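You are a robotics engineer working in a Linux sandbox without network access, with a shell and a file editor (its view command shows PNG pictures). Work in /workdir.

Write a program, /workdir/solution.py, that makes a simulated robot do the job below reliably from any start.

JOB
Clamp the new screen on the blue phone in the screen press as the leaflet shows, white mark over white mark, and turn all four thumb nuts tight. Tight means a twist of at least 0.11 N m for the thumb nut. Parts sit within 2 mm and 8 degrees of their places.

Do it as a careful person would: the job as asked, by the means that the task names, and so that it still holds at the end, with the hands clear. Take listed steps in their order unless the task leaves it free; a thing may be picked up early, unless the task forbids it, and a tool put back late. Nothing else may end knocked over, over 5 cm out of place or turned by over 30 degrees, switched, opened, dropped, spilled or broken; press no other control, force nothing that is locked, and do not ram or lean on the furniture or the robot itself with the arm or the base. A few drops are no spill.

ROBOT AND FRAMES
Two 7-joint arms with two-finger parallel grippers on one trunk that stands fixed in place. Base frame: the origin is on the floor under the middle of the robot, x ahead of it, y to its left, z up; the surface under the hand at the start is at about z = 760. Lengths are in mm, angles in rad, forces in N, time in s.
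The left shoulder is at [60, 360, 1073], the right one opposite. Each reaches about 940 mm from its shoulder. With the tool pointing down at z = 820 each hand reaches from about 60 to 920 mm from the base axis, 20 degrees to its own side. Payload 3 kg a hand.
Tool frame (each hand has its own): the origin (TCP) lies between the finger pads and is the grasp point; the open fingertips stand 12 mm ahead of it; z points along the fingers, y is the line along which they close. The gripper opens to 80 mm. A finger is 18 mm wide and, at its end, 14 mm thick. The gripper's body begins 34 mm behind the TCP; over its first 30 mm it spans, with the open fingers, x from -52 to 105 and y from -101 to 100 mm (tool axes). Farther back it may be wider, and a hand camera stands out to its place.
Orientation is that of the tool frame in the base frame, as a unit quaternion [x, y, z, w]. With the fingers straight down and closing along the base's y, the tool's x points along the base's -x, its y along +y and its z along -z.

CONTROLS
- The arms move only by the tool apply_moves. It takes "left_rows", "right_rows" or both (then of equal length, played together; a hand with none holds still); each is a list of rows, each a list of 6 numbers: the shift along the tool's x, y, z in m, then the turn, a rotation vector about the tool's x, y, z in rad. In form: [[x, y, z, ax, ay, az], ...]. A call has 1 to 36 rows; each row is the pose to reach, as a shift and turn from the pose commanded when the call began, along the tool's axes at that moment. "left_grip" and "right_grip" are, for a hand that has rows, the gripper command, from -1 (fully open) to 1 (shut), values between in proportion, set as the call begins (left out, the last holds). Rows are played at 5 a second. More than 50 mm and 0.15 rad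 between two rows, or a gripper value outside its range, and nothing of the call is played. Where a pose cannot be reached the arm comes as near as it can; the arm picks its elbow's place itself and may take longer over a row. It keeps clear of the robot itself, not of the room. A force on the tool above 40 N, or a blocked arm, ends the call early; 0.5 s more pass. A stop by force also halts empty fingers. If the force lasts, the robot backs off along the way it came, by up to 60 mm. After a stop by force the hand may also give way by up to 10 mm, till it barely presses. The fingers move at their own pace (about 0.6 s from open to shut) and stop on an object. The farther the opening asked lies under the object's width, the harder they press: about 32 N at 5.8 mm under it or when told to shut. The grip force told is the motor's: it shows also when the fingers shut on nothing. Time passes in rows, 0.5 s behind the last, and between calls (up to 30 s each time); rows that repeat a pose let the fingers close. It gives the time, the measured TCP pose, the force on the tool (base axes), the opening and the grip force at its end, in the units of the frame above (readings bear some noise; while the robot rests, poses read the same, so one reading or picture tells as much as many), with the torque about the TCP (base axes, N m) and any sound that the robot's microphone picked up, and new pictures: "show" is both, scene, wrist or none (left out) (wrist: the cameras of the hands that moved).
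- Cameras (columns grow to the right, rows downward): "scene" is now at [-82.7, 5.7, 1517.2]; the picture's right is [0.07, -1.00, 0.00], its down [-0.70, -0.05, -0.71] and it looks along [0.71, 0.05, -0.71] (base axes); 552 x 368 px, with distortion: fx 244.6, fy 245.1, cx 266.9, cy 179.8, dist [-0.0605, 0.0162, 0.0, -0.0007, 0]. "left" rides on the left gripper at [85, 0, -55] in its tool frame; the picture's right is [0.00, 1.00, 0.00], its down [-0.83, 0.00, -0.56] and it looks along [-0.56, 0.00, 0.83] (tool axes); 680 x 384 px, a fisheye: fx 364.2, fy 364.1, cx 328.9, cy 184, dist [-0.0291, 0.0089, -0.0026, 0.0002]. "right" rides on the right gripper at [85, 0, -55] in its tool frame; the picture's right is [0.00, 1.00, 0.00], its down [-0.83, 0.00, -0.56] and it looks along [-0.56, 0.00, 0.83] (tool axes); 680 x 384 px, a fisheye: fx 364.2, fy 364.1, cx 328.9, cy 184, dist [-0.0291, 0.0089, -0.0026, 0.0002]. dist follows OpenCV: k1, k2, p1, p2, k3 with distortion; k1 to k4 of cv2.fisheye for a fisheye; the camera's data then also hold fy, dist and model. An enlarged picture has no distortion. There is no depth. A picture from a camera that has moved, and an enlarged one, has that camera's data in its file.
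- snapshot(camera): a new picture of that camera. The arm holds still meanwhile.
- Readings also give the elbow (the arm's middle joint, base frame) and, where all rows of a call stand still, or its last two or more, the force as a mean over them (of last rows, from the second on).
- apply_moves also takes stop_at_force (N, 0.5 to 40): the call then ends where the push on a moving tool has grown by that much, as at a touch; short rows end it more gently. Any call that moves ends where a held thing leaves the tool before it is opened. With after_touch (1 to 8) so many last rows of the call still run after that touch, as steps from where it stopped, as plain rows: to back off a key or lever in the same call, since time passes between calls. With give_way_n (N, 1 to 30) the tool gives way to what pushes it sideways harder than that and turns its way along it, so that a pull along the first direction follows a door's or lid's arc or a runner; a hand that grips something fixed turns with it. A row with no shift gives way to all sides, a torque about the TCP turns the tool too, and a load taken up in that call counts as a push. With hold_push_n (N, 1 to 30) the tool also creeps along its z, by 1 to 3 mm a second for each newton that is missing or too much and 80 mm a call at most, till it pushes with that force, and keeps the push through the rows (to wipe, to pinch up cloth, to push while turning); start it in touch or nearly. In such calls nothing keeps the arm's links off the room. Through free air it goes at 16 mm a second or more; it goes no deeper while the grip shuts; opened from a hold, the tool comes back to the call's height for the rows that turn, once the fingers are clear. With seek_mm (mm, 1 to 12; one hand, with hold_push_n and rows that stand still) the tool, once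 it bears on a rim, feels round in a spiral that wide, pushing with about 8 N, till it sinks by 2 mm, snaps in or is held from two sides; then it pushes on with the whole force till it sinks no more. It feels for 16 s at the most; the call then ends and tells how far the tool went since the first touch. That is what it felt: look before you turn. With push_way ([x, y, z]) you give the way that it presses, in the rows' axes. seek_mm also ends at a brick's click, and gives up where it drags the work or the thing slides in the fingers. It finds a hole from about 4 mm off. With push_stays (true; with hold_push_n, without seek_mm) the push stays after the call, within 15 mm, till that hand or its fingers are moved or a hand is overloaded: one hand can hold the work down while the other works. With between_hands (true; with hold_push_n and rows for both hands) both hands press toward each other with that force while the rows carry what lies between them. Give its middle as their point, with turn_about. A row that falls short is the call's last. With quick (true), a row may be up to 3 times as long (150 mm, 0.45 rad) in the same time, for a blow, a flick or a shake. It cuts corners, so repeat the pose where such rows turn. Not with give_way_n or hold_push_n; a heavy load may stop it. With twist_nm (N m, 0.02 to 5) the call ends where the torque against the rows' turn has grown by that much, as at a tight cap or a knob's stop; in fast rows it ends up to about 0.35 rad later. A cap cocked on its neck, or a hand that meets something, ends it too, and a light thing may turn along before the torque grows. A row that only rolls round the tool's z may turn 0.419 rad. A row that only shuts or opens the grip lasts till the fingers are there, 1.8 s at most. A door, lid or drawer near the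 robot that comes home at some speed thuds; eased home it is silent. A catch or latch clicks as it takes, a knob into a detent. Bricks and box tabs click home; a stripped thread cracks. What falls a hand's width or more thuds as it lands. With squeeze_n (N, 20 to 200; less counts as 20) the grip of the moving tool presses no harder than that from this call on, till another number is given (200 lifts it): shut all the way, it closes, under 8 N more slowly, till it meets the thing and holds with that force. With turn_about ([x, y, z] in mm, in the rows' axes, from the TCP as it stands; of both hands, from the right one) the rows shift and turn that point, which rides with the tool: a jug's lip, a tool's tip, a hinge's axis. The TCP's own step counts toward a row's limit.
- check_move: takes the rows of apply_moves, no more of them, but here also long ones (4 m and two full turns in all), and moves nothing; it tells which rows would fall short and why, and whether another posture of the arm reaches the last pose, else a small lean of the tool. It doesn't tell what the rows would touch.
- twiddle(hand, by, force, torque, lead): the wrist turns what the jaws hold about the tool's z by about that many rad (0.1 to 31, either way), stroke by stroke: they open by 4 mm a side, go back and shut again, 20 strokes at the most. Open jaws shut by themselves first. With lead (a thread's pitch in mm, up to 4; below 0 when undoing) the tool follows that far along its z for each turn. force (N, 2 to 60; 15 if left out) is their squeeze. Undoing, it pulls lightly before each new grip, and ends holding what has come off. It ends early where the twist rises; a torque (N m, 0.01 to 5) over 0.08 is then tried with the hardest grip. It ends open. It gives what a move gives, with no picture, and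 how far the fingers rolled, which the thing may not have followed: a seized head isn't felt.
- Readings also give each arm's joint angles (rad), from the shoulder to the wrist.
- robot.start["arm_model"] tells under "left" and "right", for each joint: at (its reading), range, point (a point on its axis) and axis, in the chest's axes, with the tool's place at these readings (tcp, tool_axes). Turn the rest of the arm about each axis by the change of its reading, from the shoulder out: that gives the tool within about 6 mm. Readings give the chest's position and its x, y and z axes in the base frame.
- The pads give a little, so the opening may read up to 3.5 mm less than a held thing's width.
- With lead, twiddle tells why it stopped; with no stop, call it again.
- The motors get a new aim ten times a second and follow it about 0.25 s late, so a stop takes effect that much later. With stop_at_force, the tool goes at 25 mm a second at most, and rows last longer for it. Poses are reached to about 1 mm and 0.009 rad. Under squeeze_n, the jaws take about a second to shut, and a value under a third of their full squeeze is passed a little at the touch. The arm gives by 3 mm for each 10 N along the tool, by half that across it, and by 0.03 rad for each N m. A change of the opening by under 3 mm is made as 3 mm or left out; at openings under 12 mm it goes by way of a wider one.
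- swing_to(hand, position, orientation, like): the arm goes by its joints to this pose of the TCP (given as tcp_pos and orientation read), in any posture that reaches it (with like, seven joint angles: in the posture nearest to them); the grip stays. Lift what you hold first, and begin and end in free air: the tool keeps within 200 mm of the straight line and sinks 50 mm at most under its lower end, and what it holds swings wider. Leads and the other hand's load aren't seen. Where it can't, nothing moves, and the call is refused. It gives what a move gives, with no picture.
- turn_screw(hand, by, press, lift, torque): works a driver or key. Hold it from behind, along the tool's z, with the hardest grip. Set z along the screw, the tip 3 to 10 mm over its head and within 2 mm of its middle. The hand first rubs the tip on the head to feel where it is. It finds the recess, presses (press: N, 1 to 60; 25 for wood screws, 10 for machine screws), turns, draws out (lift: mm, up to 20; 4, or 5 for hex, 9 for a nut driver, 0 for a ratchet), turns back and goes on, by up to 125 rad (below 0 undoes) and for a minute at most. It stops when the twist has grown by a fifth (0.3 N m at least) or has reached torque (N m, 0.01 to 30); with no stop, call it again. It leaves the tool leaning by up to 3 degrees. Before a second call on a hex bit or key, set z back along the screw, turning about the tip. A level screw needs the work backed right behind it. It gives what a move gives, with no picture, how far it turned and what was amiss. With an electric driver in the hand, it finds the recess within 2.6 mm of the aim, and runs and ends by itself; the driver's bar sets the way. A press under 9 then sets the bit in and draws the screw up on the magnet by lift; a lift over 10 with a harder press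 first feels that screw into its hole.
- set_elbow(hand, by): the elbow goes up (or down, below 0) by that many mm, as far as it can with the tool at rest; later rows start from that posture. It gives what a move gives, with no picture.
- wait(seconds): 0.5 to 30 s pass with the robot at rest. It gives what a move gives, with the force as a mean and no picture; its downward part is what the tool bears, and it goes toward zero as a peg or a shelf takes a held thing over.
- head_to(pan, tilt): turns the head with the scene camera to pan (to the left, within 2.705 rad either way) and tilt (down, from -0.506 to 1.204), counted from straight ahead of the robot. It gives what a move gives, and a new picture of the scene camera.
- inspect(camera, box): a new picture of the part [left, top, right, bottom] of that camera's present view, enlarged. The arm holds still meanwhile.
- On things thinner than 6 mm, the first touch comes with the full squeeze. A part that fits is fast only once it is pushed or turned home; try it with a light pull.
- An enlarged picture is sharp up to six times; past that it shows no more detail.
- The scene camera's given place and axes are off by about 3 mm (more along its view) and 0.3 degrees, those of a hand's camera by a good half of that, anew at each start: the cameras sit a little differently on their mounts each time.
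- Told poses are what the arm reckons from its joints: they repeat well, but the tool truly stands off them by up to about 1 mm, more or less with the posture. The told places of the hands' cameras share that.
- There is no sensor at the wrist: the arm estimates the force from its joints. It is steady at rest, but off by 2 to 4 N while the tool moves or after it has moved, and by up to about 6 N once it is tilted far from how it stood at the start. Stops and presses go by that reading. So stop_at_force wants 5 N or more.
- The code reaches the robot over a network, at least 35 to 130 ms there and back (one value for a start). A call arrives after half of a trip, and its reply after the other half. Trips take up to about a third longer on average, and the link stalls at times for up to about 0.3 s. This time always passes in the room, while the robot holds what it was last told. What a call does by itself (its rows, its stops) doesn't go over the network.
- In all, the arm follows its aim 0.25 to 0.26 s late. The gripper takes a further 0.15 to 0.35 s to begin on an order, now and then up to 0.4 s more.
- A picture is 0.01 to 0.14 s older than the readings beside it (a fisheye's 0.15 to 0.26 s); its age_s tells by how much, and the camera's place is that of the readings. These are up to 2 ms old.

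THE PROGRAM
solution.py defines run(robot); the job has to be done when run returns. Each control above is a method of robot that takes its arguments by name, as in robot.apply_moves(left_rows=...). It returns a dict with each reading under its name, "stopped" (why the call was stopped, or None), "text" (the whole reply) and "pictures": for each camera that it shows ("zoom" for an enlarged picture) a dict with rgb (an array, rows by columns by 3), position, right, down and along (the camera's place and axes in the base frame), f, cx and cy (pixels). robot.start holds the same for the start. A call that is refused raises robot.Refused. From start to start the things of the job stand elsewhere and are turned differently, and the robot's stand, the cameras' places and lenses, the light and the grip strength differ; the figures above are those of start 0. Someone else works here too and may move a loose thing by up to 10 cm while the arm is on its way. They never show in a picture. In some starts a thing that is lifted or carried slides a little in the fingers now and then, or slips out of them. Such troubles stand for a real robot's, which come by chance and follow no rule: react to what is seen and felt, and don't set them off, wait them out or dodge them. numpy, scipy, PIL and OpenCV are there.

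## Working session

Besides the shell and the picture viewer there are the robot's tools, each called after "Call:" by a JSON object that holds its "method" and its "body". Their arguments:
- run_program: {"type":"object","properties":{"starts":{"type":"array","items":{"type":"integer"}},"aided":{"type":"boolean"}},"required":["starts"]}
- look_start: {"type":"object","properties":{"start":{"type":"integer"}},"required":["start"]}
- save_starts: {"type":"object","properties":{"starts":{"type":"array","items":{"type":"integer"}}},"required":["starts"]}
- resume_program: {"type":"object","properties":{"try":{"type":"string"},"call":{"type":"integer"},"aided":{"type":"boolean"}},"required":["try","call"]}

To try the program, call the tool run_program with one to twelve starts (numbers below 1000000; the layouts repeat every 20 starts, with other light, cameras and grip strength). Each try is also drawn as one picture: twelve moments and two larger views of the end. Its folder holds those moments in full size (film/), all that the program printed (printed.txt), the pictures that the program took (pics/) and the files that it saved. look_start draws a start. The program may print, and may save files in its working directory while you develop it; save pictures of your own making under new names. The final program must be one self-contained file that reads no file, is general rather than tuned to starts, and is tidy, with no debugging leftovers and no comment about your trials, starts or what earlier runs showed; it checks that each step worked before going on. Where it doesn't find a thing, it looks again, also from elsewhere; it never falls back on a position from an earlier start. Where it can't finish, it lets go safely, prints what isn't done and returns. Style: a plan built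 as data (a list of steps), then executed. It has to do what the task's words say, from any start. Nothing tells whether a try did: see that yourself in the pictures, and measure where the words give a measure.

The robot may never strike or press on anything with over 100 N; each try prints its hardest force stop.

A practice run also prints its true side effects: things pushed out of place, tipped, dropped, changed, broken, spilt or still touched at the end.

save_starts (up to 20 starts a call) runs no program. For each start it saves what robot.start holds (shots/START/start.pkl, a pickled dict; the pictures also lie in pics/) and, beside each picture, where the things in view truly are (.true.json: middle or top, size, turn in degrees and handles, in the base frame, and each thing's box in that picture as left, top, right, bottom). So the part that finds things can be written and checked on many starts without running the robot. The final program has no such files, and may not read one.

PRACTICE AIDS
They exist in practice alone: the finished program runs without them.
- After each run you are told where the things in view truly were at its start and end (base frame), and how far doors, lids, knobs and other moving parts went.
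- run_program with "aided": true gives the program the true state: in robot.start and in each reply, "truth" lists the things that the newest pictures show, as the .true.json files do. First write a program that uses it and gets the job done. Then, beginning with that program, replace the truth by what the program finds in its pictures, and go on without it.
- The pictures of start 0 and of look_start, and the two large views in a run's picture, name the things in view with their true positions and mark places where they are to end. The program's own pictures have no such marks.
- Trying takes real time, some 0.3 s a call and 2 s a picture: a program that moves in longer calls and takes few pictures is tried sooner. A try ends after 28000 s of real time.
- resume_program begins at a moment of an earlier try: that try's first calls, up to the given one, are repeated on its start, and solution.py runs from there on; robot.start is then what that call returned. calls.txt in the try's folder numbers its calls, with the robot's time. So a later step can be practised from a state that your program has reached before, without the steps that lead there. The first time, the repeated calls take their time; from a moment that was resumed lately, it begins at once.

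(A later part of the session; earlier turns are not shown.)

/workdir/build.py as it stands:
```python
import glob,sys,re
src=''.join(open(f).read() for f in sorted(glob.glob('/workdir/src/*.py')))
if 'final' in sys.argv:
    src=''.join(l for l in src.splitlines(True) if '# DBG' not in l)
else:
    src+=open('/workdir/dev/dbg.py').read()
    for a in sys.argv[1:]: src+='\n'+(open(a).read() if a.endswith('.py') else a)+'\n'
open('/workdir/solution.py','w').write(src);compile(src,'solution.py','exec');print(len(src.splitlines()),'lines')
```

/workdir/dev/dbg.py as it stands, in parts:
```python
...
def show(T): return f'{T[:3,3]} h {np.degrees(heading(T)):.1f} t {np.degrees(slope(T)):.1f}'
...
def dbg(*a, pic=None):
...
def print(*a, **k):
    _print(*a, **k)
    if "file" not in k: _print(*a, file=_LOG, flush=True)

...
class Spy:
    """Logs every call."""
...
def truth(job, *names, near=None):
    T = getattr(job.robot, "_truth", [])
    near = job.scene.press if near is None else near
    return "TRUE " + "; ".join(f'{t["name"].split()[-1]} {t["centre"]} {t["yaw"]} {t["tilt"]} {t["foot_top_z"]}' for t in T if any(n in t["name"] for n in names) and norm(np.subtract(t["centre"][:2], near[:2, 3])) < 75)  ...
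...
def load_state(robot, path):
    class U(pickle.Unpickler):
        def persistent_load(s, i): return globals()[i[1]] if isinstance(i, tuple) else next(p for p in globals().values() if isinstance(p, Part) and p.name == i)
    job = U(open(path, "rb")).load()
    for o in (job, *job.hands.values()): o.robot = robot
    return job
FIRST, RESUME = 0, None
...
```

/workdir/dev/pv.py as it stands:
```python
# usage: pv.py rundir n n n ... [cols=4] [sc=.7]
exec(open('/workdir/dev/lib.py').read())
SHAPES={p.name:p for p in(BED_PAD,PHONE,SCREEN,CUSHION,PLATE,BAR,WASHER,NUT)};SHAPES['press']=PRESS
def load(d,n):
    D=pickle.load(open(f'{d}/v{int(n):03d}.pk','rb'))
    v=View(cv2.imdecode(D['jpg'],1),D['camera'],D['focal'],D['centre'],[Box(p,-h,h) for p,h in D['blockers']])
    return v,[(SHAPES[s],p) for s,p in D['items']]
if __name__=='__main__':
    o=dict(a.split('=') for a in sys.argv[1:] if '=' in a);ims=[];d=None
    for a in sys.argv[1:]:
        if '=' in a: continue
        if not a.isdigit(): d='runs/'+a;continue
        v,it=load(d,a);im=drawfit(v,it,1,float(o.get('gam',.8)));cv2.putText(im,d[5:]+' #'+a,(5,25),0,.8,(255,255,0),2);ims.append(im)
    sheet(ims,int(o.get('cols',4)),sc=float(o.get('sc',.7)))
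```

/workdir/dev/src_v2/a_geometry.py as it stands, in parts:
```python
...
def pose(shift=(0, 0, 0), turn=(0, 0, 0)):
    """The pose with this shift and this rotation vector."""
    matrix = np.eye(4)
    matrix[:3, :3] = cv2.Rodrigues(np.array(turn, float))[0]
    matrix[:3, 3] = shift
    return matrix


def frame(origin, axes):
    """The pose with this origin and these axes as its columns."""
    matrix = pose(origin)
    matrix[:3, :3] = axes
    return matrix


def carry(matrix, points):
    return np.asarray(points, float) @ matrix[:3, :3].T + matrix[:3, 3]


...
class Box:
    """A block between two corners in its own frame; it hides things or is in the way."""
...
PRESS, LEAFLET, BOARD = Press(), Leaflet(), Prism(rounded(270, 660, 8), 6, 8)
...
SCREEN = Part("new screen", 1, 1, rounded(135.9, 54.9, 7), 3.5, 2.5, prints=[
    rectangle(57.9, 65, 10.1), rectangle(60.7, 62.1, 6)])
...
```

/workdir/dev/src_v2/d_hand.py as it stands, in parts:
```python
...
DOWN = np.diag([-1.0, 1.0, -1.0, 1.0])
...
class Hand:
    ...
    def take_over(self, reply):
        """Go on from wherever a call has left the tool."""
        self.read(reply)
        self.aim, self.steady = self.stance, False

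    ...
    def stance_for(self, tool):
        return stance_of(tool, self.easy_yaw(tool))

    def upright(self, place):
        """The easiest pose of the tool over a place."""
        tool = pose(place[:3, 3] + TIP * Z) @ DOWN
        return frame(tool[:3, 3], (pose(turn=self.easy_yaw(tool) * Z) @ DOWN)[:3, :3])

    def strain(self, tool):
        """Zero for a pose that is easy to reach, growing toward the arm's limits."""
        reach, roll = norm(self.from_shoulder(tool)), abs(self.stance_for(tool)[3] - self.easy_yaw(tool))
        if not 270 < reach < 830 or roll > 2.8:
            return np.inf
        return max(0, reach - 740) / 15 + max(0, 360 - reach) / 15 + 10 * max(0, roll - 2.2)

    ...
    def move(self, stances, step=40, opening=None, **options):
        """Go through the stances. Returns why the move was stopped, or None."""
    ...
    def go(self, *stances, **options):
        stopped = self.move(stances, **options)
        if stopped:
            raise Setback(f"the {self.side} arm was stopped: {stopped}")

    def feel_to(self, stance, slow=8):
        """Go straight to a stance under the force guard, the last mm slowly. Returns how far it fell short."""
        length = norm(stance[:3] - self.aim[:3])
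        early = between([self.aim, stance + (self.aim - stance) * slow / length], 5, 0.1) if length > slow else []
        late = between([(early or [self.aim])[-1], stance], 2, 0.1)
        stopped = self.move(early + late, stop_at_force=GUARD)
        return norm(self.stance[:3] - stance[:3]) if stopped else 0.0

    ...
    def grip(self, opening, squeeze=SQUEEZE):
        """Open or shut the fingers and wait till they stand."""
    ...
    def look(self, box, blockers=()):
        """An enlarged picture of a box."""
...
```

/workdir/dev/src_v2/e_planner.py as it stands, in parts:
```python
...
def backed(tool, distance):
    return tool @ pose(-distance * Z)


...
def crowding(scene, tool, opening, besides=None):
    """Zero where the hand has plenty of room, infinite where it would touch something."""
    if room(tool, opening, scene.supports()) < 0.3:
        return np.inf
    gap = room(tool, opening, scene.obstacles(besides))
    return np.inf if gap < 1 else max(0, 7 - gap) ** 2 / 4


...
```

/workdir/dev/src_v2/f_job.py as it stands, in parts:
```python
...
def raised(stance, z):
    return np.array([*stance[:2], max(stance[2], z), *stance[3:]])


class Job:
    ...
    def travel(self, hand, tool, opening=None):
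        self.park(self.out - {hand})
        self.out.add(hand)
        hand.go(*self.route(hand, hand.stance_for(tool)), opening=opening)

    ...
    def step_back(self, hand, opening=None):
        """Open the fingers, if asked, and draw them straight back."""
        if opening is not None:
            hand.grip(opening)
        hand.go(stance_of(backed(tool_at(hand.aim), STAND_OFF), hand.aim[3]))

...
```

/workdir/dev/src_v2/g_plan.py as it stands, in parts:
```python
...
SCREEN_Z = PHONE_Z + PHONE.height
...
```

```bash
cd /workdir && cat runs/034_start22/log.txt | cut -c1-260 | head -70; cat dev/dbg.py; ls shots/ | head -30; ls start0/pics
```

```text
survey 0.86 0.85 ['plate', 'n pad', 'd pad', 'phone', 'creen', 'p bar', 'p bar', 'b nut', 'b nut', 'b nut', 'b nut', 'asher', 'asher', 'asher', 'asher'] 
calibrate right 0.93 [-1.7   1.    1.99] [-1.33 -2.43 -0.41] [567.11  -9.94 766.  ] h -0.1 t 0.1 
calibrate left 0.93 [ 0.45 -0.49  1.72] [-0.64 -3.33 -0.67] [567.46  -9.97 766.  ] h -0.0 t 0.1 
look1 red bed pad left 0.91 [591.08 185.13 773.49] h 90.0 t 0.2 #1
look2 0.94 [591.   185.44 773.58] h 90.0 t 0.1 #2
grasp [589.93 185.46 785.23  -1.57  -0.    -0.09] 68.6 hold [ 0.    1.08 11.65 -3.14 -0.09  0.  ] room 5.3 
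gripped 58.0 [ 0.5 -0.4  1.6] 
  load 0.98 [ 0.16  0.01 -0.11] [0.9 0.1 0.1] | 0.98 [ 0.16  0.   -0.11] [0.9 0.1 0.1] #3
  press 0.88 [567.39  -9.42 765.55] h -0.1 t 0.2 #4
  hover [-0.34  0.22 -0.3 ] [ -1.55   3.91 -15.87] 
  down 17.8 [ 0.35 -0.28 17.78] [0.5 1.5 1.8] 
  load 0.98 [-0.08  0.04  0.1 ] [ 0.   0.3 -0. ] | 0.98 [-0.08  0.04  0.1 ] [ 0.   0.3 -0. ] #5
  press 0.91 [567.04  -9.3  765.82] h -0.0 t 0.2 #6
  hover [-0.25  0.08  0.27] [ 0.16  6.32 -1.04] 
  down 0.0 [-0.04  0.3  -0.19] [-0.6  1.6  1.9] 
check 0.86 [-0.55  0.19  0.39] [-0.2 -0.1  0. ] 0.67 #7
       TRUE pad [567.0, -10.0, 784.0] -90.0 0 [782.0, 787.0] 
look1 blue phone left 0.9 [505.26 184.92 766.82] h 90.0 t 0.3 #8
look2 0.56 [505.37 184.83 766.57] h 90.0 t 0.5 #9
Setback: the blue phone is not where it was.
scan blue phone 0.88 [495.93 156.21 767.07] h 89.8 t 0.7 True #10
scan blue phone 0.61 [595.4  107.37 812.51] h -34.5 t 46.5 False #11
scan blue phone 0.59 [611.2  117.96 794.36] h -32.5 t 44.0 False #12
scan blue phone 0.5 [417.02 184.23 772.04] h 89.9 t 8.1 False 
scan blue phone 0.49 [545.46 158.49 862.98] h 57.8 t 45.2 False 
scan blue phone 0.48 [598.96 143.17 812.41] h 145.7 t 43.1 False 
scan blue phone 0.47 [599.09 174.35 805.33] h 85.1 t 40.8 False 
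scan blue phone 0.46 [517.25 127.6  719.23] h -110.0 t 41.1 False 
scan blue phone 0.44 [614.25 116.77 799.74] h 107.5 t 39.7 False 
scan blue phone 0.32 [583.38 111.82 771.08] h 1.2 t 10.5 False 
scan blue phone 0.32 [541.53 111.21 773.35] h 179.9 t 21.6 False 
scan blue phone 0.29 [432.93 157.04 790.95] h -39.3 t 41.1 False 
scan blue phone 0.28 [421.23 212.4  770.9 ] h 68.8 t 35.1 False 
scan blue phone 0.28 [423.46 175.45 797.83] h 134.1 t 32.2 False 
look1 blue phone left 0.94 [495.24 156.56 766.93] h 89.9 t 0.2 #13
look1 blue phone left 0.91 [495.66 156.55 766.98] h 89.9 t 0.5 #14
Setback: the left arm was stopped: stopped in row 11 (left hand): the force on the tool passed its limit at 40 N (the readings are from after the stop); the commanded pose is now the measured one.
survey 0.86 0.85 ['plate', 'n pad', 'phone', 'creen', 'p bar', 'p bar', 'b nut', 'b nut', 'b nut', 'b nut', 'asher', 'asher', 'asher', 'asher'] 
look1 blue phone left 0.91 [497.8  162.52 766.8 ] h 89.9 t 0.5 #15
look1 blue phone right 0.88 [497.75 162.43 767.13] h 89.7 t 0.5 #16
look2 0.89 [497.8  162.35 767.04] h 89.8 t 0.4 #17
grasp [497.72 162.34 780.24   1.57   0.    -0.01] 63.8 hold [ 0.  -0.  13.2  0.   0.   0. ] room 2.9 
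gripped 58.8 [-0.4 -1.2  0.6] 
  load 0.83 [ 0.36 -0.12  0.16] [ 0.2 -0.   0. ] | 0.83 [ 0.36 -0.12  0.17] [ 0.2 -0.   0. ] #18
  press 0.87 [567.46 -10.14 765.96] h -0.1 t 0.2 #19
  hover [-0.01 -1.24 -0.29] [-0.91 -2.45 -5.04] 
  down 0.0 [0.09 0.47 1.45] [-0.3 -1.6  2.3] 
  press 0.82 [567.22 -10.06 765.89] h -0.1 t 0.2 #20
check 0.95 [ 0.41 -0.31  1.01] [-0.2  0.1 -0. ] 1.23 #21
       TRUE phone [567.0, -10.0, 792.0] -90.0 0 [787.0, 796.0] 
== call 122 clock 209.7 
look1 new screen left 0.89 [419.33 185.09 773.75] h 89.9 t 0.4 #22
look2 0.92 [419.08 184.97 773.02] h 90.0 t 0.8 #23
grasp [419.26 185.01 786.22  -1.57  -0.     0.01] 64.9 hold [ 0.    0.   13.2  -3.14 -0.   -0.  ] room 12.0 
gripped 54.2 [0.1 1.3 2.5] 
  load 0.96 [ 0.38 -0.03  0.42] [-1.5  0.2  0. ] | 0.95 [ 0.4  -0.03  0.44] [-1.5  0.2  0. ] #24
  press 0.9 [567.1   -9.53 765.78] h -0.0 t 0.1 #25
  hover [ 0.17 -0.   -0.58] [ 0.39  4.89 25.37] 
  down 0.0 [0.06 0.05 0.06] [0.6 0.1 0.9] 
  settled [0.06 0.15 0.06 0.  ] [0.1 0.9 2.7] 
truth 0 TRUE phone [568.0, -10.0, 792.0] -90.0 0 [787.0, 796.0]; screen [568.0, -8.0, 797.0] -90.0 1 [794.0, 800.0]; press [567.0, -10.0, 801.0] -90.0 0 [766.0, 836.0] #26
slid (-6, -6) None [-3.79 -5.18 -2.2 ] [1.7 3.1 8.6] 
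truth 1 TRUE phone [567.0, -11.0, 792.0] -90.0 0 [787.0, 796.0]; screen [566.0, -10.0, 797.0] -90.0 1 [794.0, 800.0]; press [567.0, -10.0, 801.0] -90.0 0 [766.0, 836.0] #27
slid (-6, -6) None [-2.79 -3.98 -3.5 ] [ 5.6  7.6 15. ] 
truth 2 TRUE phone [567.0, -11.0, 792.0] -90.0 0 [787.0, 796.0]; screen [567.0, -10.0, 797.0] -90.0 1 [794.0, 800.0]; press [567.0, -10.0, 801.0] -90.0 0 [766.0, 836.0] #28
slid (0, -10) None [ 0.1 -9.5 -0.5] [1.6 4.7 4.2] 
truth 3 TRUE phone [567.0, -11.0, 792.0] -90.0 0 [787.0, 796.0]; screen [567.0, -10.0, 797.0] -90.0 1 [794.0, 800.0]; press [567.0, -10.0, 801.0] -90.0 0 [766.0, 836.0] #29
slid (-10, 0) None [-9.8  -0.28 -1.8 ] [3.2 0.  4.5] 
truth 4 TRUE phone [566.0, -11.0, 792.0] -90.0 0 [787.0, 796.0]; screen [566.0, -10.0, 797.0] -90.0 1 [794.0, 800.0]; press [567.0, -10.0, 801.0] -90.0 0 [766.0, 836.0] #30


# DEBUG HELPERS
import pickle, time
from PIL import Image
np.set_printoptions(precision=2, suppress=True, linewidth=200)
_N = [0]
_LOG = open("log.txt", "w")
def show(T): return f'{T[:3,3]} h {np.degrees(heading(T)):.1f} t {np.degrees(slope(T)):.1f}'
def delta(T): return f'{T[:3,3]} {np.degrees(turn_of(T)).round(1)}'
def dbg(*a, pic=None):
    tag = ""
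    if pic:
        _N[0] += 1
        v, items = pic
        tag = f"#{_N[0]}"
        pickle.dump(dict(jpg=cv2.imencode(".png", v.rgb)[1], camera=v.camera, focal=v.focal, centre=v.centre,
                         blockers=[(b.place, b.half) for b in v.blockers],
                         items=[(getattr(s, "name", "press"), p) for s, p in items]), open(f"v{_N[0]:03d}.pk", "wb"))
    print(*a, tag, file=_LOG, flush=True)
_print = print
def print(*a, **k):
    _print(*a, **k)
    if "file" not in k: _print(*a, file=_LOG, flush=True)

_STD = ('clock', 'left_', 'right_', 'chest', 'head', 'left joints', 'right joints')
class Spy:
    """Logs every call."""
    def __init__(s, robot): s._r = robot; s._truth = []; s.calls = 0; s.start = robot.start; s.Refused = robot.Refused; s.f = open("replies.txt", "w"); s.last = robot.start
    def __getattr__(s, name):
        fn = getattr(s._r, name)
        def call(**k):
            s.calls += 1
            o = fn(**k)
            side = next((d for d in ("left", "right") if d + "_rows" in k or k.get("hand") == d), None)
            ex = " | ".join(l for l in o["text"].split("\n") if not l.startswith(_STD))[:300] if name != "inspect" else ""
            ks = {a: (len(b), np.array(b[-1]) * [1000, 1000, 1000, 1, 1, 1]) if "rows" in a else b for a, b in k.items()}
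            rd = [o.get("clock")] + ([np.array(o[side + "_tcp_pos"]), np.array(o[side + "_wrist_force"]), o[side + "_gripper_width"], np.array(o[side + "_joint angles"])] if side and side + "_tcp_pos" in o else [])
            _print(s.calls, name, ks, *rd, ex, file=s.f, flush=True)
            if o.get("truth"): s._truth = o["truth"]
            if "clock" in o: s.last = o
            return o
        return call
def truth(job, *names, near=None):
    T = getattr(job.robot, "_truth", [])
    near = job.scene.press if near is None else near
    return "TRUE " + "; ".join(f'{t["name"].split()[-1]} {t["centre"]} {t["yaw"]} {t["tilt"]} {t["foot_top_z"]}' for t in T if any(n in t["name"] for n in names) and norm(np.subtract(t["centre"][:2], near[:2, 3])) < 75) if T else ""
def save_state(job, number):
    r = job.robot
    for o in (job, *job.hands.values()): o.robot = None
    for h in job.hands.values(): h.lens = dict(h.lens, rgb=np.empty(h.lens["rgb"].shape[:2] + (0,)))
    class P(pickle.Pickler):
        def persistent_id(s, o): return o.name if isinstance(o, Part) else ("class", o.__name__) if isinstance(o, type) and o.__name__ in ("Job", "Hand", "Scene", "Thing", "Box", "Load") else None
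    with open(f"state{number:02d}.pk", "wb") as f: P(f).dump(job)
    for o in (job, *job.hands.values()): o.robot = r
    return f"call {r.calls} clock {r.last.get('clock')}"
def load_state(robot, path):
    class U(pickle.Unpickler):
        def persistent_load(s, i): return globals()[i[1]] if isinstance(i, tuple) else next(p for p in globals().values() if isinstance(p, Part) and p.name == i)
    job = U(open(path, "rb")).load()
    for o in (job, *job.hands.values()): o.robot = robot
    return job
FIRST, RESUME = 0, None
def resumed(robot):
    return load_state(robot, f"/workdir/runs/{RESUME}/state{FIRST:02d}.pk") if RESUME else None
_Job = Job.__init__
def _init(self, robot):
    if not RESUME: _Job(self, robot)
Job.__init__ = _init
0
1
10
11
12
13
14
15
16
17
18
19
2
3
4
5
6
7
8
9
000_left.json
000_left.png
000_right.json
000_right.png
000_scene.json
000_scene.png
```

```bash
cd /workdir && cat runs/034_start24/log.txt | cut -c1-300 | tail -30; cat runs/034_start28/log.txt | cut -c1-300 | tail -22; cat dev/s5.py; cat dev/raw.py
```

```text
look1 blue phone left 0.91 [605.08 285.04 767.16] h 90.0 t 0.0 #6
look2 0.89 [605.51 284.82 766.37] h 89.9 t 0.8 #7
grasp [605.35 284.91 779.57  -1.57  -0.01  -0.01] 68.8 hold [-0.    0.   13.2  -3.14 -0.   -0.  ] room 7.7 
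gripped 58.9 [0.2 2.1 0.6] 
  load 0.9 [ 0.38 -0.05  0.39] [ 0.5 -0.1  0.1] | 0.9 [ 0.39 -0.06  0.41] [ 0.5 -0.1  0.1] #8
  press 0.92 [667.2   90.75 765.7 ] h -0.1 t 0.2 #9
  hover [-0.19 -0.47 -0.53] [ -0.09   0.1  -10.21] 
  down 0.0 [ 0.5  -0.61  1.07] [0.4 1.1 2.4] 
  press 0.74 [667.45  90.19 765.73] h -0.1 t 0.1 #10
check 0.96 [-0.23 -0.41  0.7 ] [-0.1  0.1 -0. ] 0.85 #11
       TRUE phone [667.0, 90.0, 792.0] -90.0 0 [787.0, 796.0] 
== call 79 clock 114.7 
look1 new screen left 0.89 [519.43 285.14 773.51] h 90.1 t 1.0 #12
look2 0.89 [518.98 285.25 773.66] h 89.9 t 0.2 #13
grasp [518.93 285.23 786.86  -1.57   0.    -0.  ] 64.9 hold [-0.    0.   13.2  -3.14 -0.   -0.  ] room 12.0 
gripped 54.3 [0.2 1.2 0.1] 
  load 0.95 [ 0.16  0.07 -0.53] [ 0.2  0.3 -0. ] | 0.95 [ 0.11  0.07 -0.6 ] [ 0.2  0.3 -0. ] #14
  press 0.94 [666.74  90.49 765.73] h -0.1 t 0.1 #15
  hover [-0.61  0.04  0.24] [ 0.28  6.33 -4.65] 
  down 0.0 [ 0.13 -0.21 -0.2 ] [ 1.1  2.1 -0.2] 
  settled [ 0.03 -0.11 -0.2  -0.  ] [ 1.2  2.4 -0.4] 
truth 0 TRUE phone [667.0, 90.0, 792.0] -90.0 0 [787.0, 796.0]; screen [668.0, 91.0, 797.0] -90.0 1 [794.0, 800.0]; press [667.0, 90.0, 801.0] -90.0 0 [766.0, 836.0] #16
slid (-6, -6) None [-3.6  -5.01 -2.7 ] [1.5 4.8 7.6] 
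truth 1 TRUE phone [667.0, 90.0, 792.0] -90.0 0 [787.0, 796.0]; screen [666.0, 90.0, 797.0] -90.0 1 [794.0, 800.0]; press [667.0, 90.0, 801.0] -90.0 0 [766.0, 836.0] #17
slid (-6, -6) None [-0.3 -1.6 -1.5] [ 6.3  9.9 15.8] 
truth 2 TRUE phone [667.0, 89.0, 792.0] -90.0 0 [787.0, 796.0]; screen [666.0, 90.0, 797.0] -90.0 1 [794.0, 800.0]; press [667.0, 90.0, 801.0] -90.0 0 [766.0, 836.0] #18
slid (0, -10) None [ 0.4 -9.4 -0.1] [1.1 2.8 3.5] 
truth 3 TRUE phone [667.0, 89.0, 792.0] -90.0 0 [787.0, 796.0]; screen [667.0, 90.0, 797.0] -90.0 1 [794.0, 800.0]; press [667.0, 90.0, 801.0] -90.0 0 [766.0, 836.0] #19
slid (-10, 0) None [-8.64 -0.   -1.8 ] [3.8 0.8 5.4] 
truth 4 TRUE phone [667.0, 89.0, 792.0] -90.0 0 [787.0, 796.0]; screen [666.0, 90.0, 797.0] -90.0 1 [794.0, 800.0]; press [667.0, 90.0, 801.0] -90.0 0 [766.0, 836.0] #20
  press 0.76 [617.01  90.91 765.7 ] h 0.0 t 0.0 #10
check 0.95 [ 0.14 -0.32  0.73] [ 0.   0.  -0.2] 0.75 #11
       TRUE phone [617.0, 90.0, 792.0] -90.0 0 [787.0, 796.0] 
== call 79 clock 113.6 
look1 new screen left 0.88 [469.47 285.37 772.9 ] h 90.0 t 0.5 #12
look2 0.95 [469.11 285.67 773.47] h 90.1 t 0.5 #13
grasp [469.23 285.66 786.67  -1.57   0.     0.01] 64.9 hold [ 0.   -0.   13.2  -3.14  0.   -0.  ] room 12.0 
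gripped 54.3 [-0.3 -0.9  0.6] 
  load 0.89 [ 0.09  0.   -0.15] [-0.3  0.1  0.1] | 0.89 [ 0.07  0.01 -0.19] [-0.3  0.2  0.1] #14
  press 0.91 [617.15  91.48 765.49] h 0.1 t 0.2 #15
  hover [ 0.11  0.18 -0.31] [-1.14  4.46  3.59] 
  down 0.0 [0.58 0.08 0.02] [ 0.  -1.7  0.3] 
  settled [ 0.18 -0.12  0.12  0.  ] [ 0.1 -1.6 -0.7] 
truth 0 TRUE phone [617.0, 90.0, 792.0] -90.0 0 [787.0, 796.0]; screen [618.0, 92.0, 798.0] -90.0 2 [794.0, 802.0]; press [617.0, 90.0, 801.0] -90.0 0 [766.0, 836.0] #16
slid (-6, -6) None [-3.47 -4.17 -3.2 ] [4.9 3.6 7.2] 
truth 1 TRUE phone [616.0, 89.0, 792.0] -90.0 0 [787.0, 796.0]; screen [617.0, 89.0, 797.0] -90.0 2 [794.0, 800.0]; press [617.0, 90.0, 801.0] -90.0 0 [766.0, 836.0] #17
slid (-6, -6) None [-1.77 -2.67 -3.7 ] [ 4.5  8.8 15.4] 
truth 2 TRUE phone [616.0, 89.0, 792.0] -90.0 0 [787.0, 796.0]; screen [617.0, 89.0, 797.0] -90.0 2 [794.0, 800.0]; press [617.0, 90.0, 801.0] -90.0 0 [766.0, 836.0] #18
slid (0, -10) None [-0.1 -9.4 -0.6] [0.8 0.8 3.8] 
truth 3 TRUE phone [617.0, 89.0, 792.0] -90.0 0 [787.0, 796.0]; screen [618.0, 89.0, 797.0] -90.0 2 [794.0, 800.0]; press [617.0, 90.0, 801.0] -90.0 0 [766.0, 836.0] #19
slid (-10, 0) None [-8.85 -0.27 -2.8 ] [ 2.1 -1.3  4.6] 
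truth 4 TRUE phone [616.0, 89.0, 792.0] -90.0 0 [787.0, 796.0]; screen [617.0, 89.0, 797.0] -90.0 2 [794.0, 800.0]; press [617.0, 90.0, 801.0] -90.0 0 [766.0, 836.0] #20
exec(open('/workdir/dev/pv.py').read().split("if __name__")[0])
import re
ims=[]
for s,k in [(24,2),(21,2)]:
    d=f'/workdir/runs/033_start{s}'
    ns=[l.split('#')[-1] for l in open(d+'/log.txt') if l.startswith(f'view {k}')]
    for n in ns:
        v,it=load(d,n)
        P=it[1][1]
        xs,ys=np.meshgrid(np.arange(38,-38,-.125),np.arange(78,-78,-.125),indexing='xy')
        g=np.stack([xs,ys,np.full_like(xs,30)],-1)
        at=v.pixels(carry(inv(v.camera)@P,g)).astype(np.float32)
        im=cv2.remap(v.rgb,at,None,cv2.INTER_CUBIC)
        im=(255*(im/255.)**.7).astype(np.uint8)
        print(s,carry(inv(P),v.camera[:3,3]),v.scale(P))
        ims.append(im)
sheet(ims,4,sc=.66)
# usage: raw.py rundir n [x0 y0 x1 y1] ... -> pics/a.png without overlay
exec(open('/workdir/dev/pv.py').read().split("if __name__")[0])
o=dict(a.split('=') for a in sys.argv[1:] if '=' in a);ims=[];d=None
for a in sys.argv[1:]:
    if '=' in a: continue
    if not a.isdigit(): d='runs/'+a;continue
    v,it=load(d,a);im=np.ascontiguousarray((255*(v.rgb/255)**float(o.get('gam',.8))).astype(np.uint8));cv2.putText(im,d[5:]+' #'+a,(5,25),0,.8,(255,255,0),2);ims.append(im)
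sheet(ims,int(o.get('cols',4)),sc=float(o.get('sc',.7)))
```

```bash
cd /workdir && python3 dev/raw.py 034_start28 16 17 18 19 20 034_start24 20 cols=3 sc=0.75 && cat shots/0/pics/000_scene.true.json 2>/dev/null | python3 -c "
import json,sys
d=json.load(sys.stdin)
T=d if isinstance(d,list) else d.get('things',d)
for t in T: print(t)
" | cut -c1-420 | head -24
```

```text
{'name': 'bed pad', 'centre': [741.0, 235.0, 775.0], 'size': [140.0, 59.0, 5.0], 'yaw': -90.0, 'tilt': 0, 'foot_top_z': [773.0, 778.0], 'box': [215, 160, 246, 171]}
{'name': 'screenless phone', 'centre': [655.0, 235.0, 771.0], 'size': [140.0, 59.0, 9.0], 'yaw': -90.0, 'tilt': 0, 'foot_top_z': [766.0, 775.0], 'box': [210, 174, 244, 186]}
{'name': 'new screen', 'centre': [569.0, 235.0, 775.0], 'size': [136.0, 55.0, 4.0], 'yaw': -90.0, 'tilt': 0, 'foot_top_z': [773.0, 776.0], 'box': [206, 188, 240, 200]}
{'name': 'cushion pad', 'centre': [741.0, -155.0, 775.0], 'size': [140.0, 59.0, 5.0], 'yaw': -90.0, 'tilt': 0, 'foot_top_z': [773.0, 778.0], 'box': [301, 164, 333, 174]}
{'name': 'press plate', 'centre': [655.0, -155.0, 770.0], 'size': [140.0, 59.0, 8.0], 'yaw': -90.0, 'tilt': 0, 'foot_top_z': [766.0, 774.0], 'box': [301, 178, 336, 190]}
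{'name': 'clamp bar', 'centre': [687.0, 375.0, 770.0], 'size': [18.0, 108.0, 10.0], 'yaw': -84.0, 'tilt': 20, 'foot_top_z': [760.0, 779.0], 'box': [194, 164, 202, 182]}
{'name': 'clamp bar', 'centre': [714.0, -294.0, 771.0], 'size': [18.0, 108.0, 10.0], 'yaw': -39.0, 'tilt': 7, 'foot_top_z': [760.0, 781.0], 'box': [337, 168, 361, 184]}
{'name': 'thick washer', 'centre': [529.0, -115.0, 769.0], 'size': [18.0, 18.0, 6.0], 'yaw': -17.0, 'tilt': 0, 'foot_top_z': [766.0, 772.0]}
{'name': 'thick washer', 'centre': [606.0, -9.0, 769.0], 'size': [18.0, 18.0, 6.0], 'yaw': 14.0, 'tilt': 0, 'foot_top_z': [766.0, 772.0]}
{'name': 'thick washer', 'centre': [581.0, -103.0, 769.0], 'size': [18.0, 18.0, 6.0], 'yaw': 162.0, 'tilt': 0, 'foot_top_z': [766.0, 772.0]}
{'name': 'thick washer', 'centre': [524.0, 123.0, 769.0], 'size': [18.0, 18.0, 6.0], 'yaw': -81.0, 'tilt': 0, 'foot_top_z': [766.0, 772.0]}
{'name': 'thumb nut', 'centre': [510.0, 232.0, 768.0], 'size': [26.0, 26.0, 14.0], 'yaw': 8.0, 'tilt': 7, 'foot_top_z': [759.0, 777.0], 'box': [217, 202, 224, 209]}
{'name': 'thumb nut', 'centre': [510.0, 306.0, 768.0], 'size': [26.0, 26.0, 14.0], 'yaw': -180.0, 'tilt': 7, 'foot_top_z': [759.0, 776.0], 'box': [199, 201, 206, 208]}
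{'name': 'thumb nut', 'centre': [589.0, -165.0, 773.0], 'size': [26.0, 26.0, 14.0], 'yaw': 59.0, 'tilt': 0, 'foot_top_z': [766.0, 780.0], 'box': [319, 191, 325, 198]}
{'name': 'thumb nut', 'centre': [533.0, -62.0, 773.0], 'size': [26.0, 26.0, 14.0], 'yaw': 36.0, 'tilt': 0, 'foot_top_z': [766.0, 780.0], 'box': [293, 201, 301, 207]}
{'name': 'job board', 'centre': [655.0, 40.0, 766.0], 'size': [660.0, 270.0, 13.0], 'yaw': -90.0, 'tilt': 0, 'foot_top_z': [760.0, 773.0], 'box': [188, 159, 355, 212]}
```

View /workdir/pics/a.png

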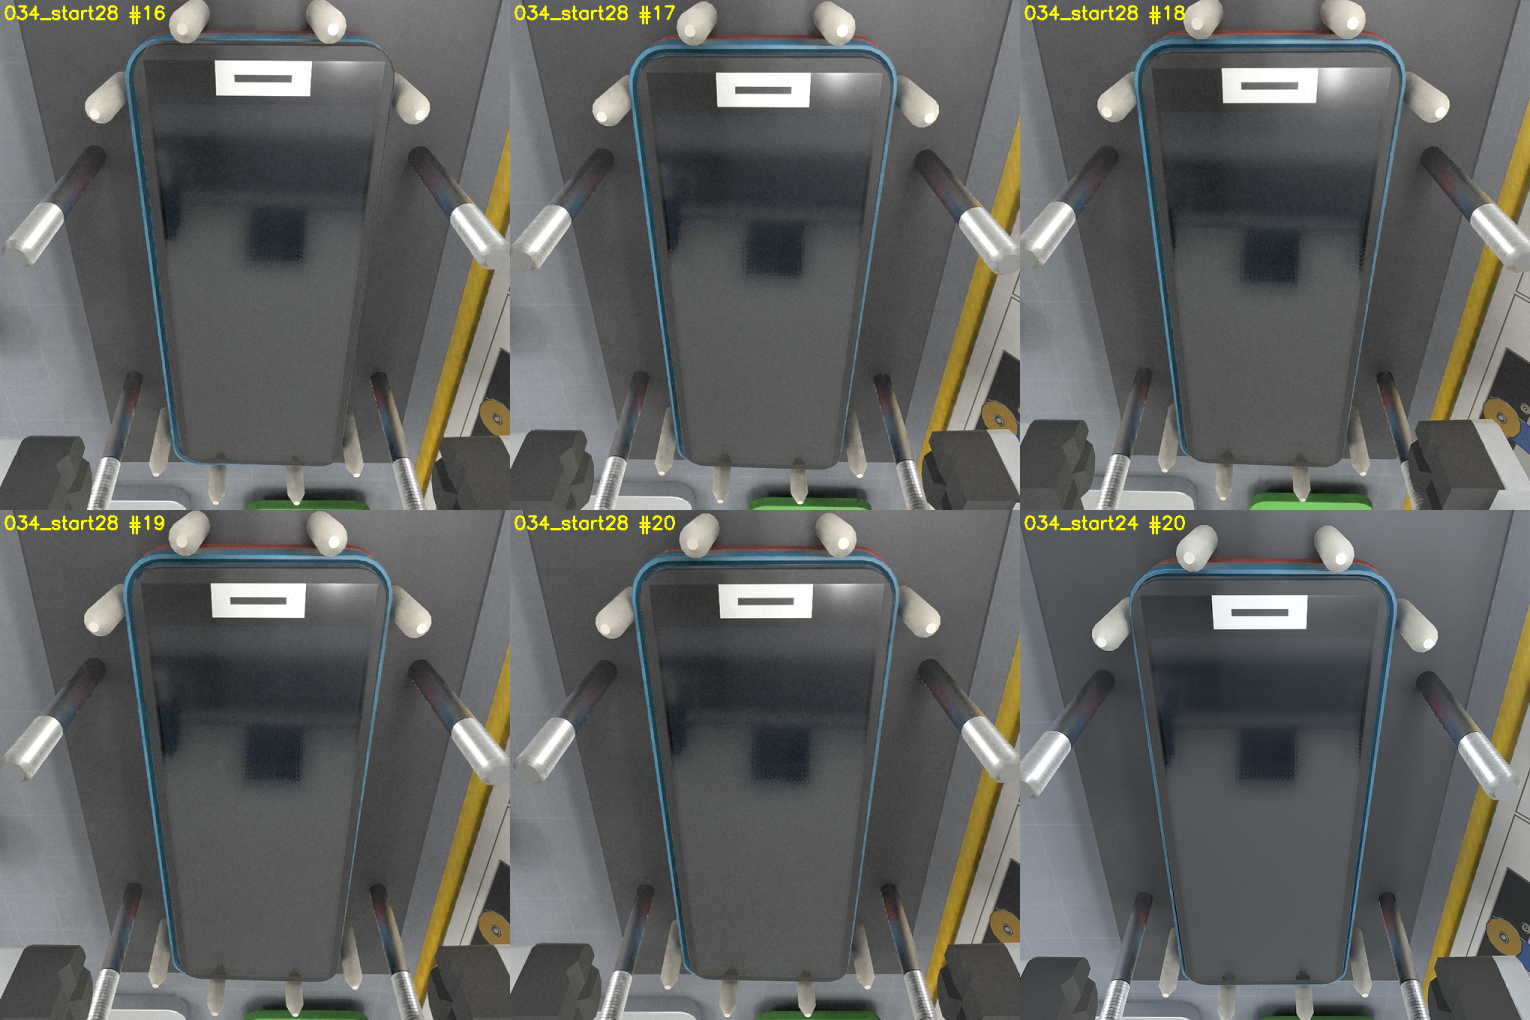

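```bash
cd /workdir && cat > dev/x_corner.py <<'EOF'
def corners(job, hand, tag, which=((1,1),(-1,1),(-1,-1),(1,-1))):
    scene = job.scene
    for sx, sy in which:
        c = carry(scene.press, (sx * 26, sy * 66, 30))
        R = (pose(turn=-1.57 * Z) @ DOWN @ pose(turn=0.25 * Y))[:3, :3]
        tool = frame(c + (0, 0, 150) - R @ hand.mount[:3, 3], R)
        hand.go(hand.stance_for(tool))
        view = hand.look(Box(pose(c), (-11, -11, -2), (11, 11, 2)))
        dbg("corner", tag, sx, sy, show(tool), pic=(view, [(PRESS, scene.press)]))

def press_at(job, hand, at, push, shift=(0, 0), n=8):
    top = hand.upright(pose(carry(job.scene.press, (*at, SCREEN_Z + 4))))
    def effort(tool):
        return hand.strain(tool) + crowding(job.scene, tool, 4, None)
    tool = min((top @ pose(turn=angle * Z) for angle in (0, 0.5, -0.5, 1, -1, 1.5)), key=effort)
    job.travel(hand, backed(tool, 45), opening=4)
    hand.grip(4)
    hand.feel_to(hand.stance_for(backed(tool, 2)))
    start = hand.aim
    s = hand.move([start] * n + [start + (*shift, 0, 0, 0, 0)] * 3, step=0.7, hold_push_n=push)
    dbg("pressed", at, push, shift, s, (hand.stance - start)[:3], hand.force)
    hand.aim = hand.stance
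    job.step_back(hand)
    job.robot.snapshot(camera=hand.side)
    dbg(truth(job, "screen", "phone"))

def run(robot):
    robot = Spy(robot)
    job = load_state(robot, f"/workdir/runs/{RESUME}/state26.pk")
    for h in job.hands.values(): h.take_over(robot.start)
    job.scene.loose = [t for t in job.scene.loose if t.part is not SCREEN]
    hand = job.hands["left"]
    hand.go(raised(hand.aim, 900))
    corners(job, hand, 0)
    press_at(job, hand, (0, 50), 25)
    press_at(job, hand, (0, -50), 25)
    press_at(job, hand, (0, 0), 28)
    hand.go(raised(hand.aim, 900))
    corners(job, hand, 1)
EOF
python3 build.py dev/x_corner.py 'RESUME="034_start24"' && tail -5 runs/034_start24/calls.txt | cut -c1-200; grep -n "row 11" runs/034_start22/replies.txt | cut -c1-400; sed -n 66,80p runs/034_start22/replies.txt | cut -c1-330
```

```text
1601 lines
138 200.9 s apply_moves
139 201.9 s apply_moves
140 203.6 s apply_moves
141 204.7 s wait
142 204.8 s inspect
85:85 apply_moves {'left_rows': (13, array([17.7, 16.2,  0. ,  0. ,  0. ,  0. ]))} 148.8 [501.1 171.6 785.6] [0.6 1.6 3.1] 3.2 [-0.01  0.42  0.34  2.43 -0.42  0.34 -0.51] stops so far: 1, the hardest at 40 N | stopped in row 11 (left hand): the force on the tool passed its limit at 40 N (the readings are from after the stop); the commanded pose is now the measured one
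66 wait {'seconds': 0.5} 90.2 
67 inspect {'camera': 'left', 'box': [175, 0, 481, 343]} None 
68 apply_moves {'left_rows': (14, array([ -50.31,  -54.02, -180.19,    0.  ,    0.  ,   -1.57])), 'left_grip': -1.0} 93.7 [ 451.3  135.2 1010.1] [ 2.8 -0.9  0.6] 80.0 [-0.23 -0.28  0.73  2.46  0.24  0.9   0.35] 
69 wait {'seconds': 0.5} 94.7 
70 inspect {'camera': 'left', 'box': [204, 0, 565, 289]} None 
71 apply_moves {'left_rows': (3, array([  0.19, 100.06,   0.04,  -0.  ,  -0.  ,   0.  ])), 'left_grip': -1.0} 96.0 [ 450.6  234.6 1010.4] [1.  1.3 2.4] 80.0 [-0.25 -0.39  0.55  2.59  0.26  0.91  0.11] 
72 wait {'seconds': 0.5} 97.0 
73 inspect {'camera': 'left', 'box': [94, 0, 455, 290]} None 
74 apply_moves {'left_rows': (12, array([  9.28, -78.47, 120.07,  -0.  ,  -0.  ,   1.57])), 'left_grip': -0.72} 123.6 [440.6 156.1 889.7] [0.7 1.2 1.2] 69.0 [-0.03 -0.    0.53  2.62 -0.    0.52 -1.08] 
75 wait {'seconds': 0.5} 124.6 
76 inspect {'camera': 'left', 'box': [300, 0, 607, 313]} None 
77 apply_moves {'left_rows': (3, array([-18.45,   2.63,  -0.06,   0.  ,  -0.  ,  -0.35])), 'left_grip': -0.72} 134.6 [442.8 138.7 890. ] [ 0.2 -0.2  2.9] 69.0 [-0.01  0.02  0.53  2.59 -0.03  0.53 -0.68] 
78 wait {'seconds': 0.5} 135.7 
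79 inspect {'camera': 'left', 'box': [257, 0, 640, 323]} None 
80 apply_moves {'left_rows': (3, array([-0.25, 55.31, 79.03,  0.  , -0.  , -0.  ])), 'left_grip': 0.9} 140.7 [494.8 157.3 810.8] [-0.5  0.2  1. ] 3.2 [-0.02  0.35  0.4   2.44 -0.36  0.39 -0.52] 
```

Call:
{"method": "resume_program", "body": {"try": "034_start24", "call": 142, "aided": true}}

```text
start 24: the program ran to its end; ended at 257 s after 47 calls; force stops 0; side effects: none; picture: runs/035_start24/film.png
truly, at the start (base frame, mm): bed pad middle [691.0, 285.0, 775.0], turned -90.0 degrees; screenless phone middle [605.0, 285.0, 771.0], turned -90.0 degrees; new screen middle [519.0, 285.0, 775.0], turned -90.0 degrees; cushion pad middle [691.0, -105.0, 775.0], turned -90.0 degrees; press plate middle [605.0, -105.0, 770.0], turned -90.0 degrees; clamp bar middle [602.0, 424.0, 771.0], turned 50.0 degrees; clamp bar middle [685.0, -226.0, 771.0], turned 78.0 degrees; thick washer middle [476.0, 163.0, 769.0], turned -170.0 degrees; thick washer middle [564.0, 142.0, 769.0], turned -58.0 degrees; thick washer middle [570.0, 99.0, 769.0], turned 81.0 degrees; thick washer middle [483.0, -28.0, 769.0], turned 6.0 degrees; thumb nut middle [462.0, 19.0, 769.0], turned 25.0 degrees; thumb nut middle [506.0, -106.0, 773.0], turned 37.0 degrees; thumb nut middle [514.0, 139.0, 773.0], turned -169.0 degrees; thumb nut middle [519.0, 59.0, 773.0], turned 40.0 degrees; screen press middle [667.0, 90.0, 801.0], turned -90.0 degrees
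truly, at the end (base frame, mm): bed pad middle [668.0, 89.0, 784.0], turned -90.0 degrees; screenless phone middle [668.0, 89.0, 792.0], turned -90.0 degrees; new screen middle [668.0, 90.0, 797.0], turned -90.0 degrees; cushion pad middle [691.0, -105.0, 775.0], turned -90.0 degrees; press plate middle [605.0, -105.0, 770.0], turned -90.0 degrees; clamp bar middle [604.0, 427.0, 770.0], turned 54.0 degrees; clamp bar middle [685.0, -226.0, 771.0], turned 78.0 degrees; thick washer middle [476.0, 163.0, 769.0], turned -170.0 degrees; thick washer middle [564.0, 142.0, 769.0], turned -58.0 degrees; thick washer middle [570.0, 99.0, 769.0], turned 81.0 degrees; thick washer middle [483.0, -28.0, 769.0], turned 6.0 degrees; thumb nut middle [462.0, 19.0, 769.0], turned 26.0 degrees; thumb nut middle [506.0, -106.0, 773.0], turned 37.0 degrees; thumb nut middle [514.0, 139.0, 773.0], turned -169.0 degrees; thumb nut middle [519.0, 59.0, 773.0], turned 40.0 degrees; screen press middle [667.0, 90.0, 801.0], turned -90.0 degrees
truly, parts that move: picture frame strut turns from -88 (shut) to 0 (open) degrees: 0 at the start, 0 to 0 on the way, 0 at the end
```

```bash
cd /workdir && cat runs/035_start24/log.txt | cut -c1-250; python3 dev/raw.py 035_start24 1 2 3 4 5 6 7 8 cols=4 sc=0.6; sed -n 80,88p runs/034_start22/replies.txt | cut -c1-330
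```

```text
corner 0 1 1 [693.53  87.54 871.92] h 90.0 t 165.7 #1
corner 0 -1 1 [641.53  87.64 871.92] h 90.0 t 165.7 #2
corner 0 -1 -1 [641.27 -44.36 871.92] h 90.0 t 165.7 #3
corner 0 1 -1 [693.27 -44.46 871.92] h 90.0 t 165.7 #4
pressed (0, 50) 25 (0, 0) None [ 1.96 -0.69 -3.9 ] [-4.1  1.7 25.5] 
TRUE phone [667.0, 89.0, 792.0] -90.0 0 [787.0, 796.0]; screen [667.0, 90.0, 797.0] -90.0 1 [794.0, 800.0]; press [667.0, 90.0, 801.0] -90.0 0 [766.0, 836.0] 
pressed (0, -50) 25 (0, 0) None [ 3.  -1.1 -1.9] [ 1.6  2.2 17.5] 
TRUE phone [667.0, 90.0, 792.0] -90.0 0 [787.0, 796.0]; screen [667.0, 90.0, 797.0] -90.0 1 [794.0, 800.0]; press [667.0, 90.0, 801.0] -90.0 0 [766.0, 836.0] 
pressed (0, 0) 28 (0, 0) None [ 0.9 -1.  -1.8] [-6.3  6.  28.3] 
TRUE phone [668.0, 89.0, 792.0] -90.0 0 [787.0, 796.0]; screen [668.0, 90.0, 797.0] -90.0 1 [794.0, 800.0]; press [667.0, 90.0, 801.0] -90.0 0 [766.0, 836.0] 
corner 1 1 1 [693.53  87.54 871.92] h 90.0 t 165.7 #5
corner 1 -1 1 [641.53  87.64 871.92] h 90.0 t 165.7 #6
corner 1 -1 -1 [641.27 -44.36 871.92] h 90.0 t 165.7 #7
corner 1 1 -1 [693.27 -44.46 871.92] h 90.0 t 165.7 #8
80 apply_moves {'left_rows': (3, array([-0.25, 55.31, 79.03,  0.  , -0.  , -0.  ])), 'left_grip': 0.9} 140.7 [494.8 157.3 810.8] [-0.5  0.2  1. ] 3.2 [-0.02  0.35  0.4   2.44 -0.36  0.39 -0.52] 
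81 apply_moves {'left_rows': (2, array([-0., -0.,  0.,  0.,  0., -0.])), 'squeeze_n': 20, 'left_grip': 0.9} 141.7 [495.  157.3 810.9] [-0.3  0.3  1. ] 3.2 [-0.02  0.35  0.4   2.44 -0.36  0.39 -0.52] 
82 wait {'seconds': 0.5} 142.7 
83 apply_moves {'left_rows': (7, array([-0.18,  0.06, 22.98,  0.  ,  0.  ,  0.  ])), 'stop_at_force': 6} 144.6 [495.8 157.  788.6] [1.9 0.3 2.3] 3.2 [ 0.02  0.42  0.35  2.42 -0.42  0.35 -0.48] 
84 apply_moves {'left_rows': (5, array([-0. , -0. ,  4.5,  0. ,  0. , -0. ]))} 146.2 [495.7 156.8 785.6] [-0.7  2.7  7.7] 3.2 [ 0.03  0.43  0.34  2.42 -0.43  0.34 -0.47] 
85 apply_moves {'left_rows': (13, array([17.7, 16.2,  0. ,  0. ,  0. ,  0. ]))} 148.8 [501.1 171.6 785.6] [0.6 1.6 3.1] 3.2 [-0.01  0.42  0.34  2.43 -0.42  0.34 -0.51] stops so far: 1, the hardest at 40 N | stopped in row 11 (left hand): the force on the tool passed its limit at 40 N (the readings are from after the stop); the c
86 apply_moves {'left_rows': (12, array([ 294.14,  -21.26, -263.89,    0.  ,   -0.  ,   -1.22]))} 151.7 [ 379.4  439.4 1048.8] [ 0.8 -0.3  1.9] 3.2 [-0.49 -0.7   0.23  2.76  0.18  1.08 -0.4 ] stops so far: 1, the hardest at 40 N
87 head_to {'pan': 0, 'tilt': 0.9} 152.8 stops so far: 1, the hardest at 40 N
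88 inspect {'camera': 'scene', 'box': [306, 172, 435, 250]} None 
```

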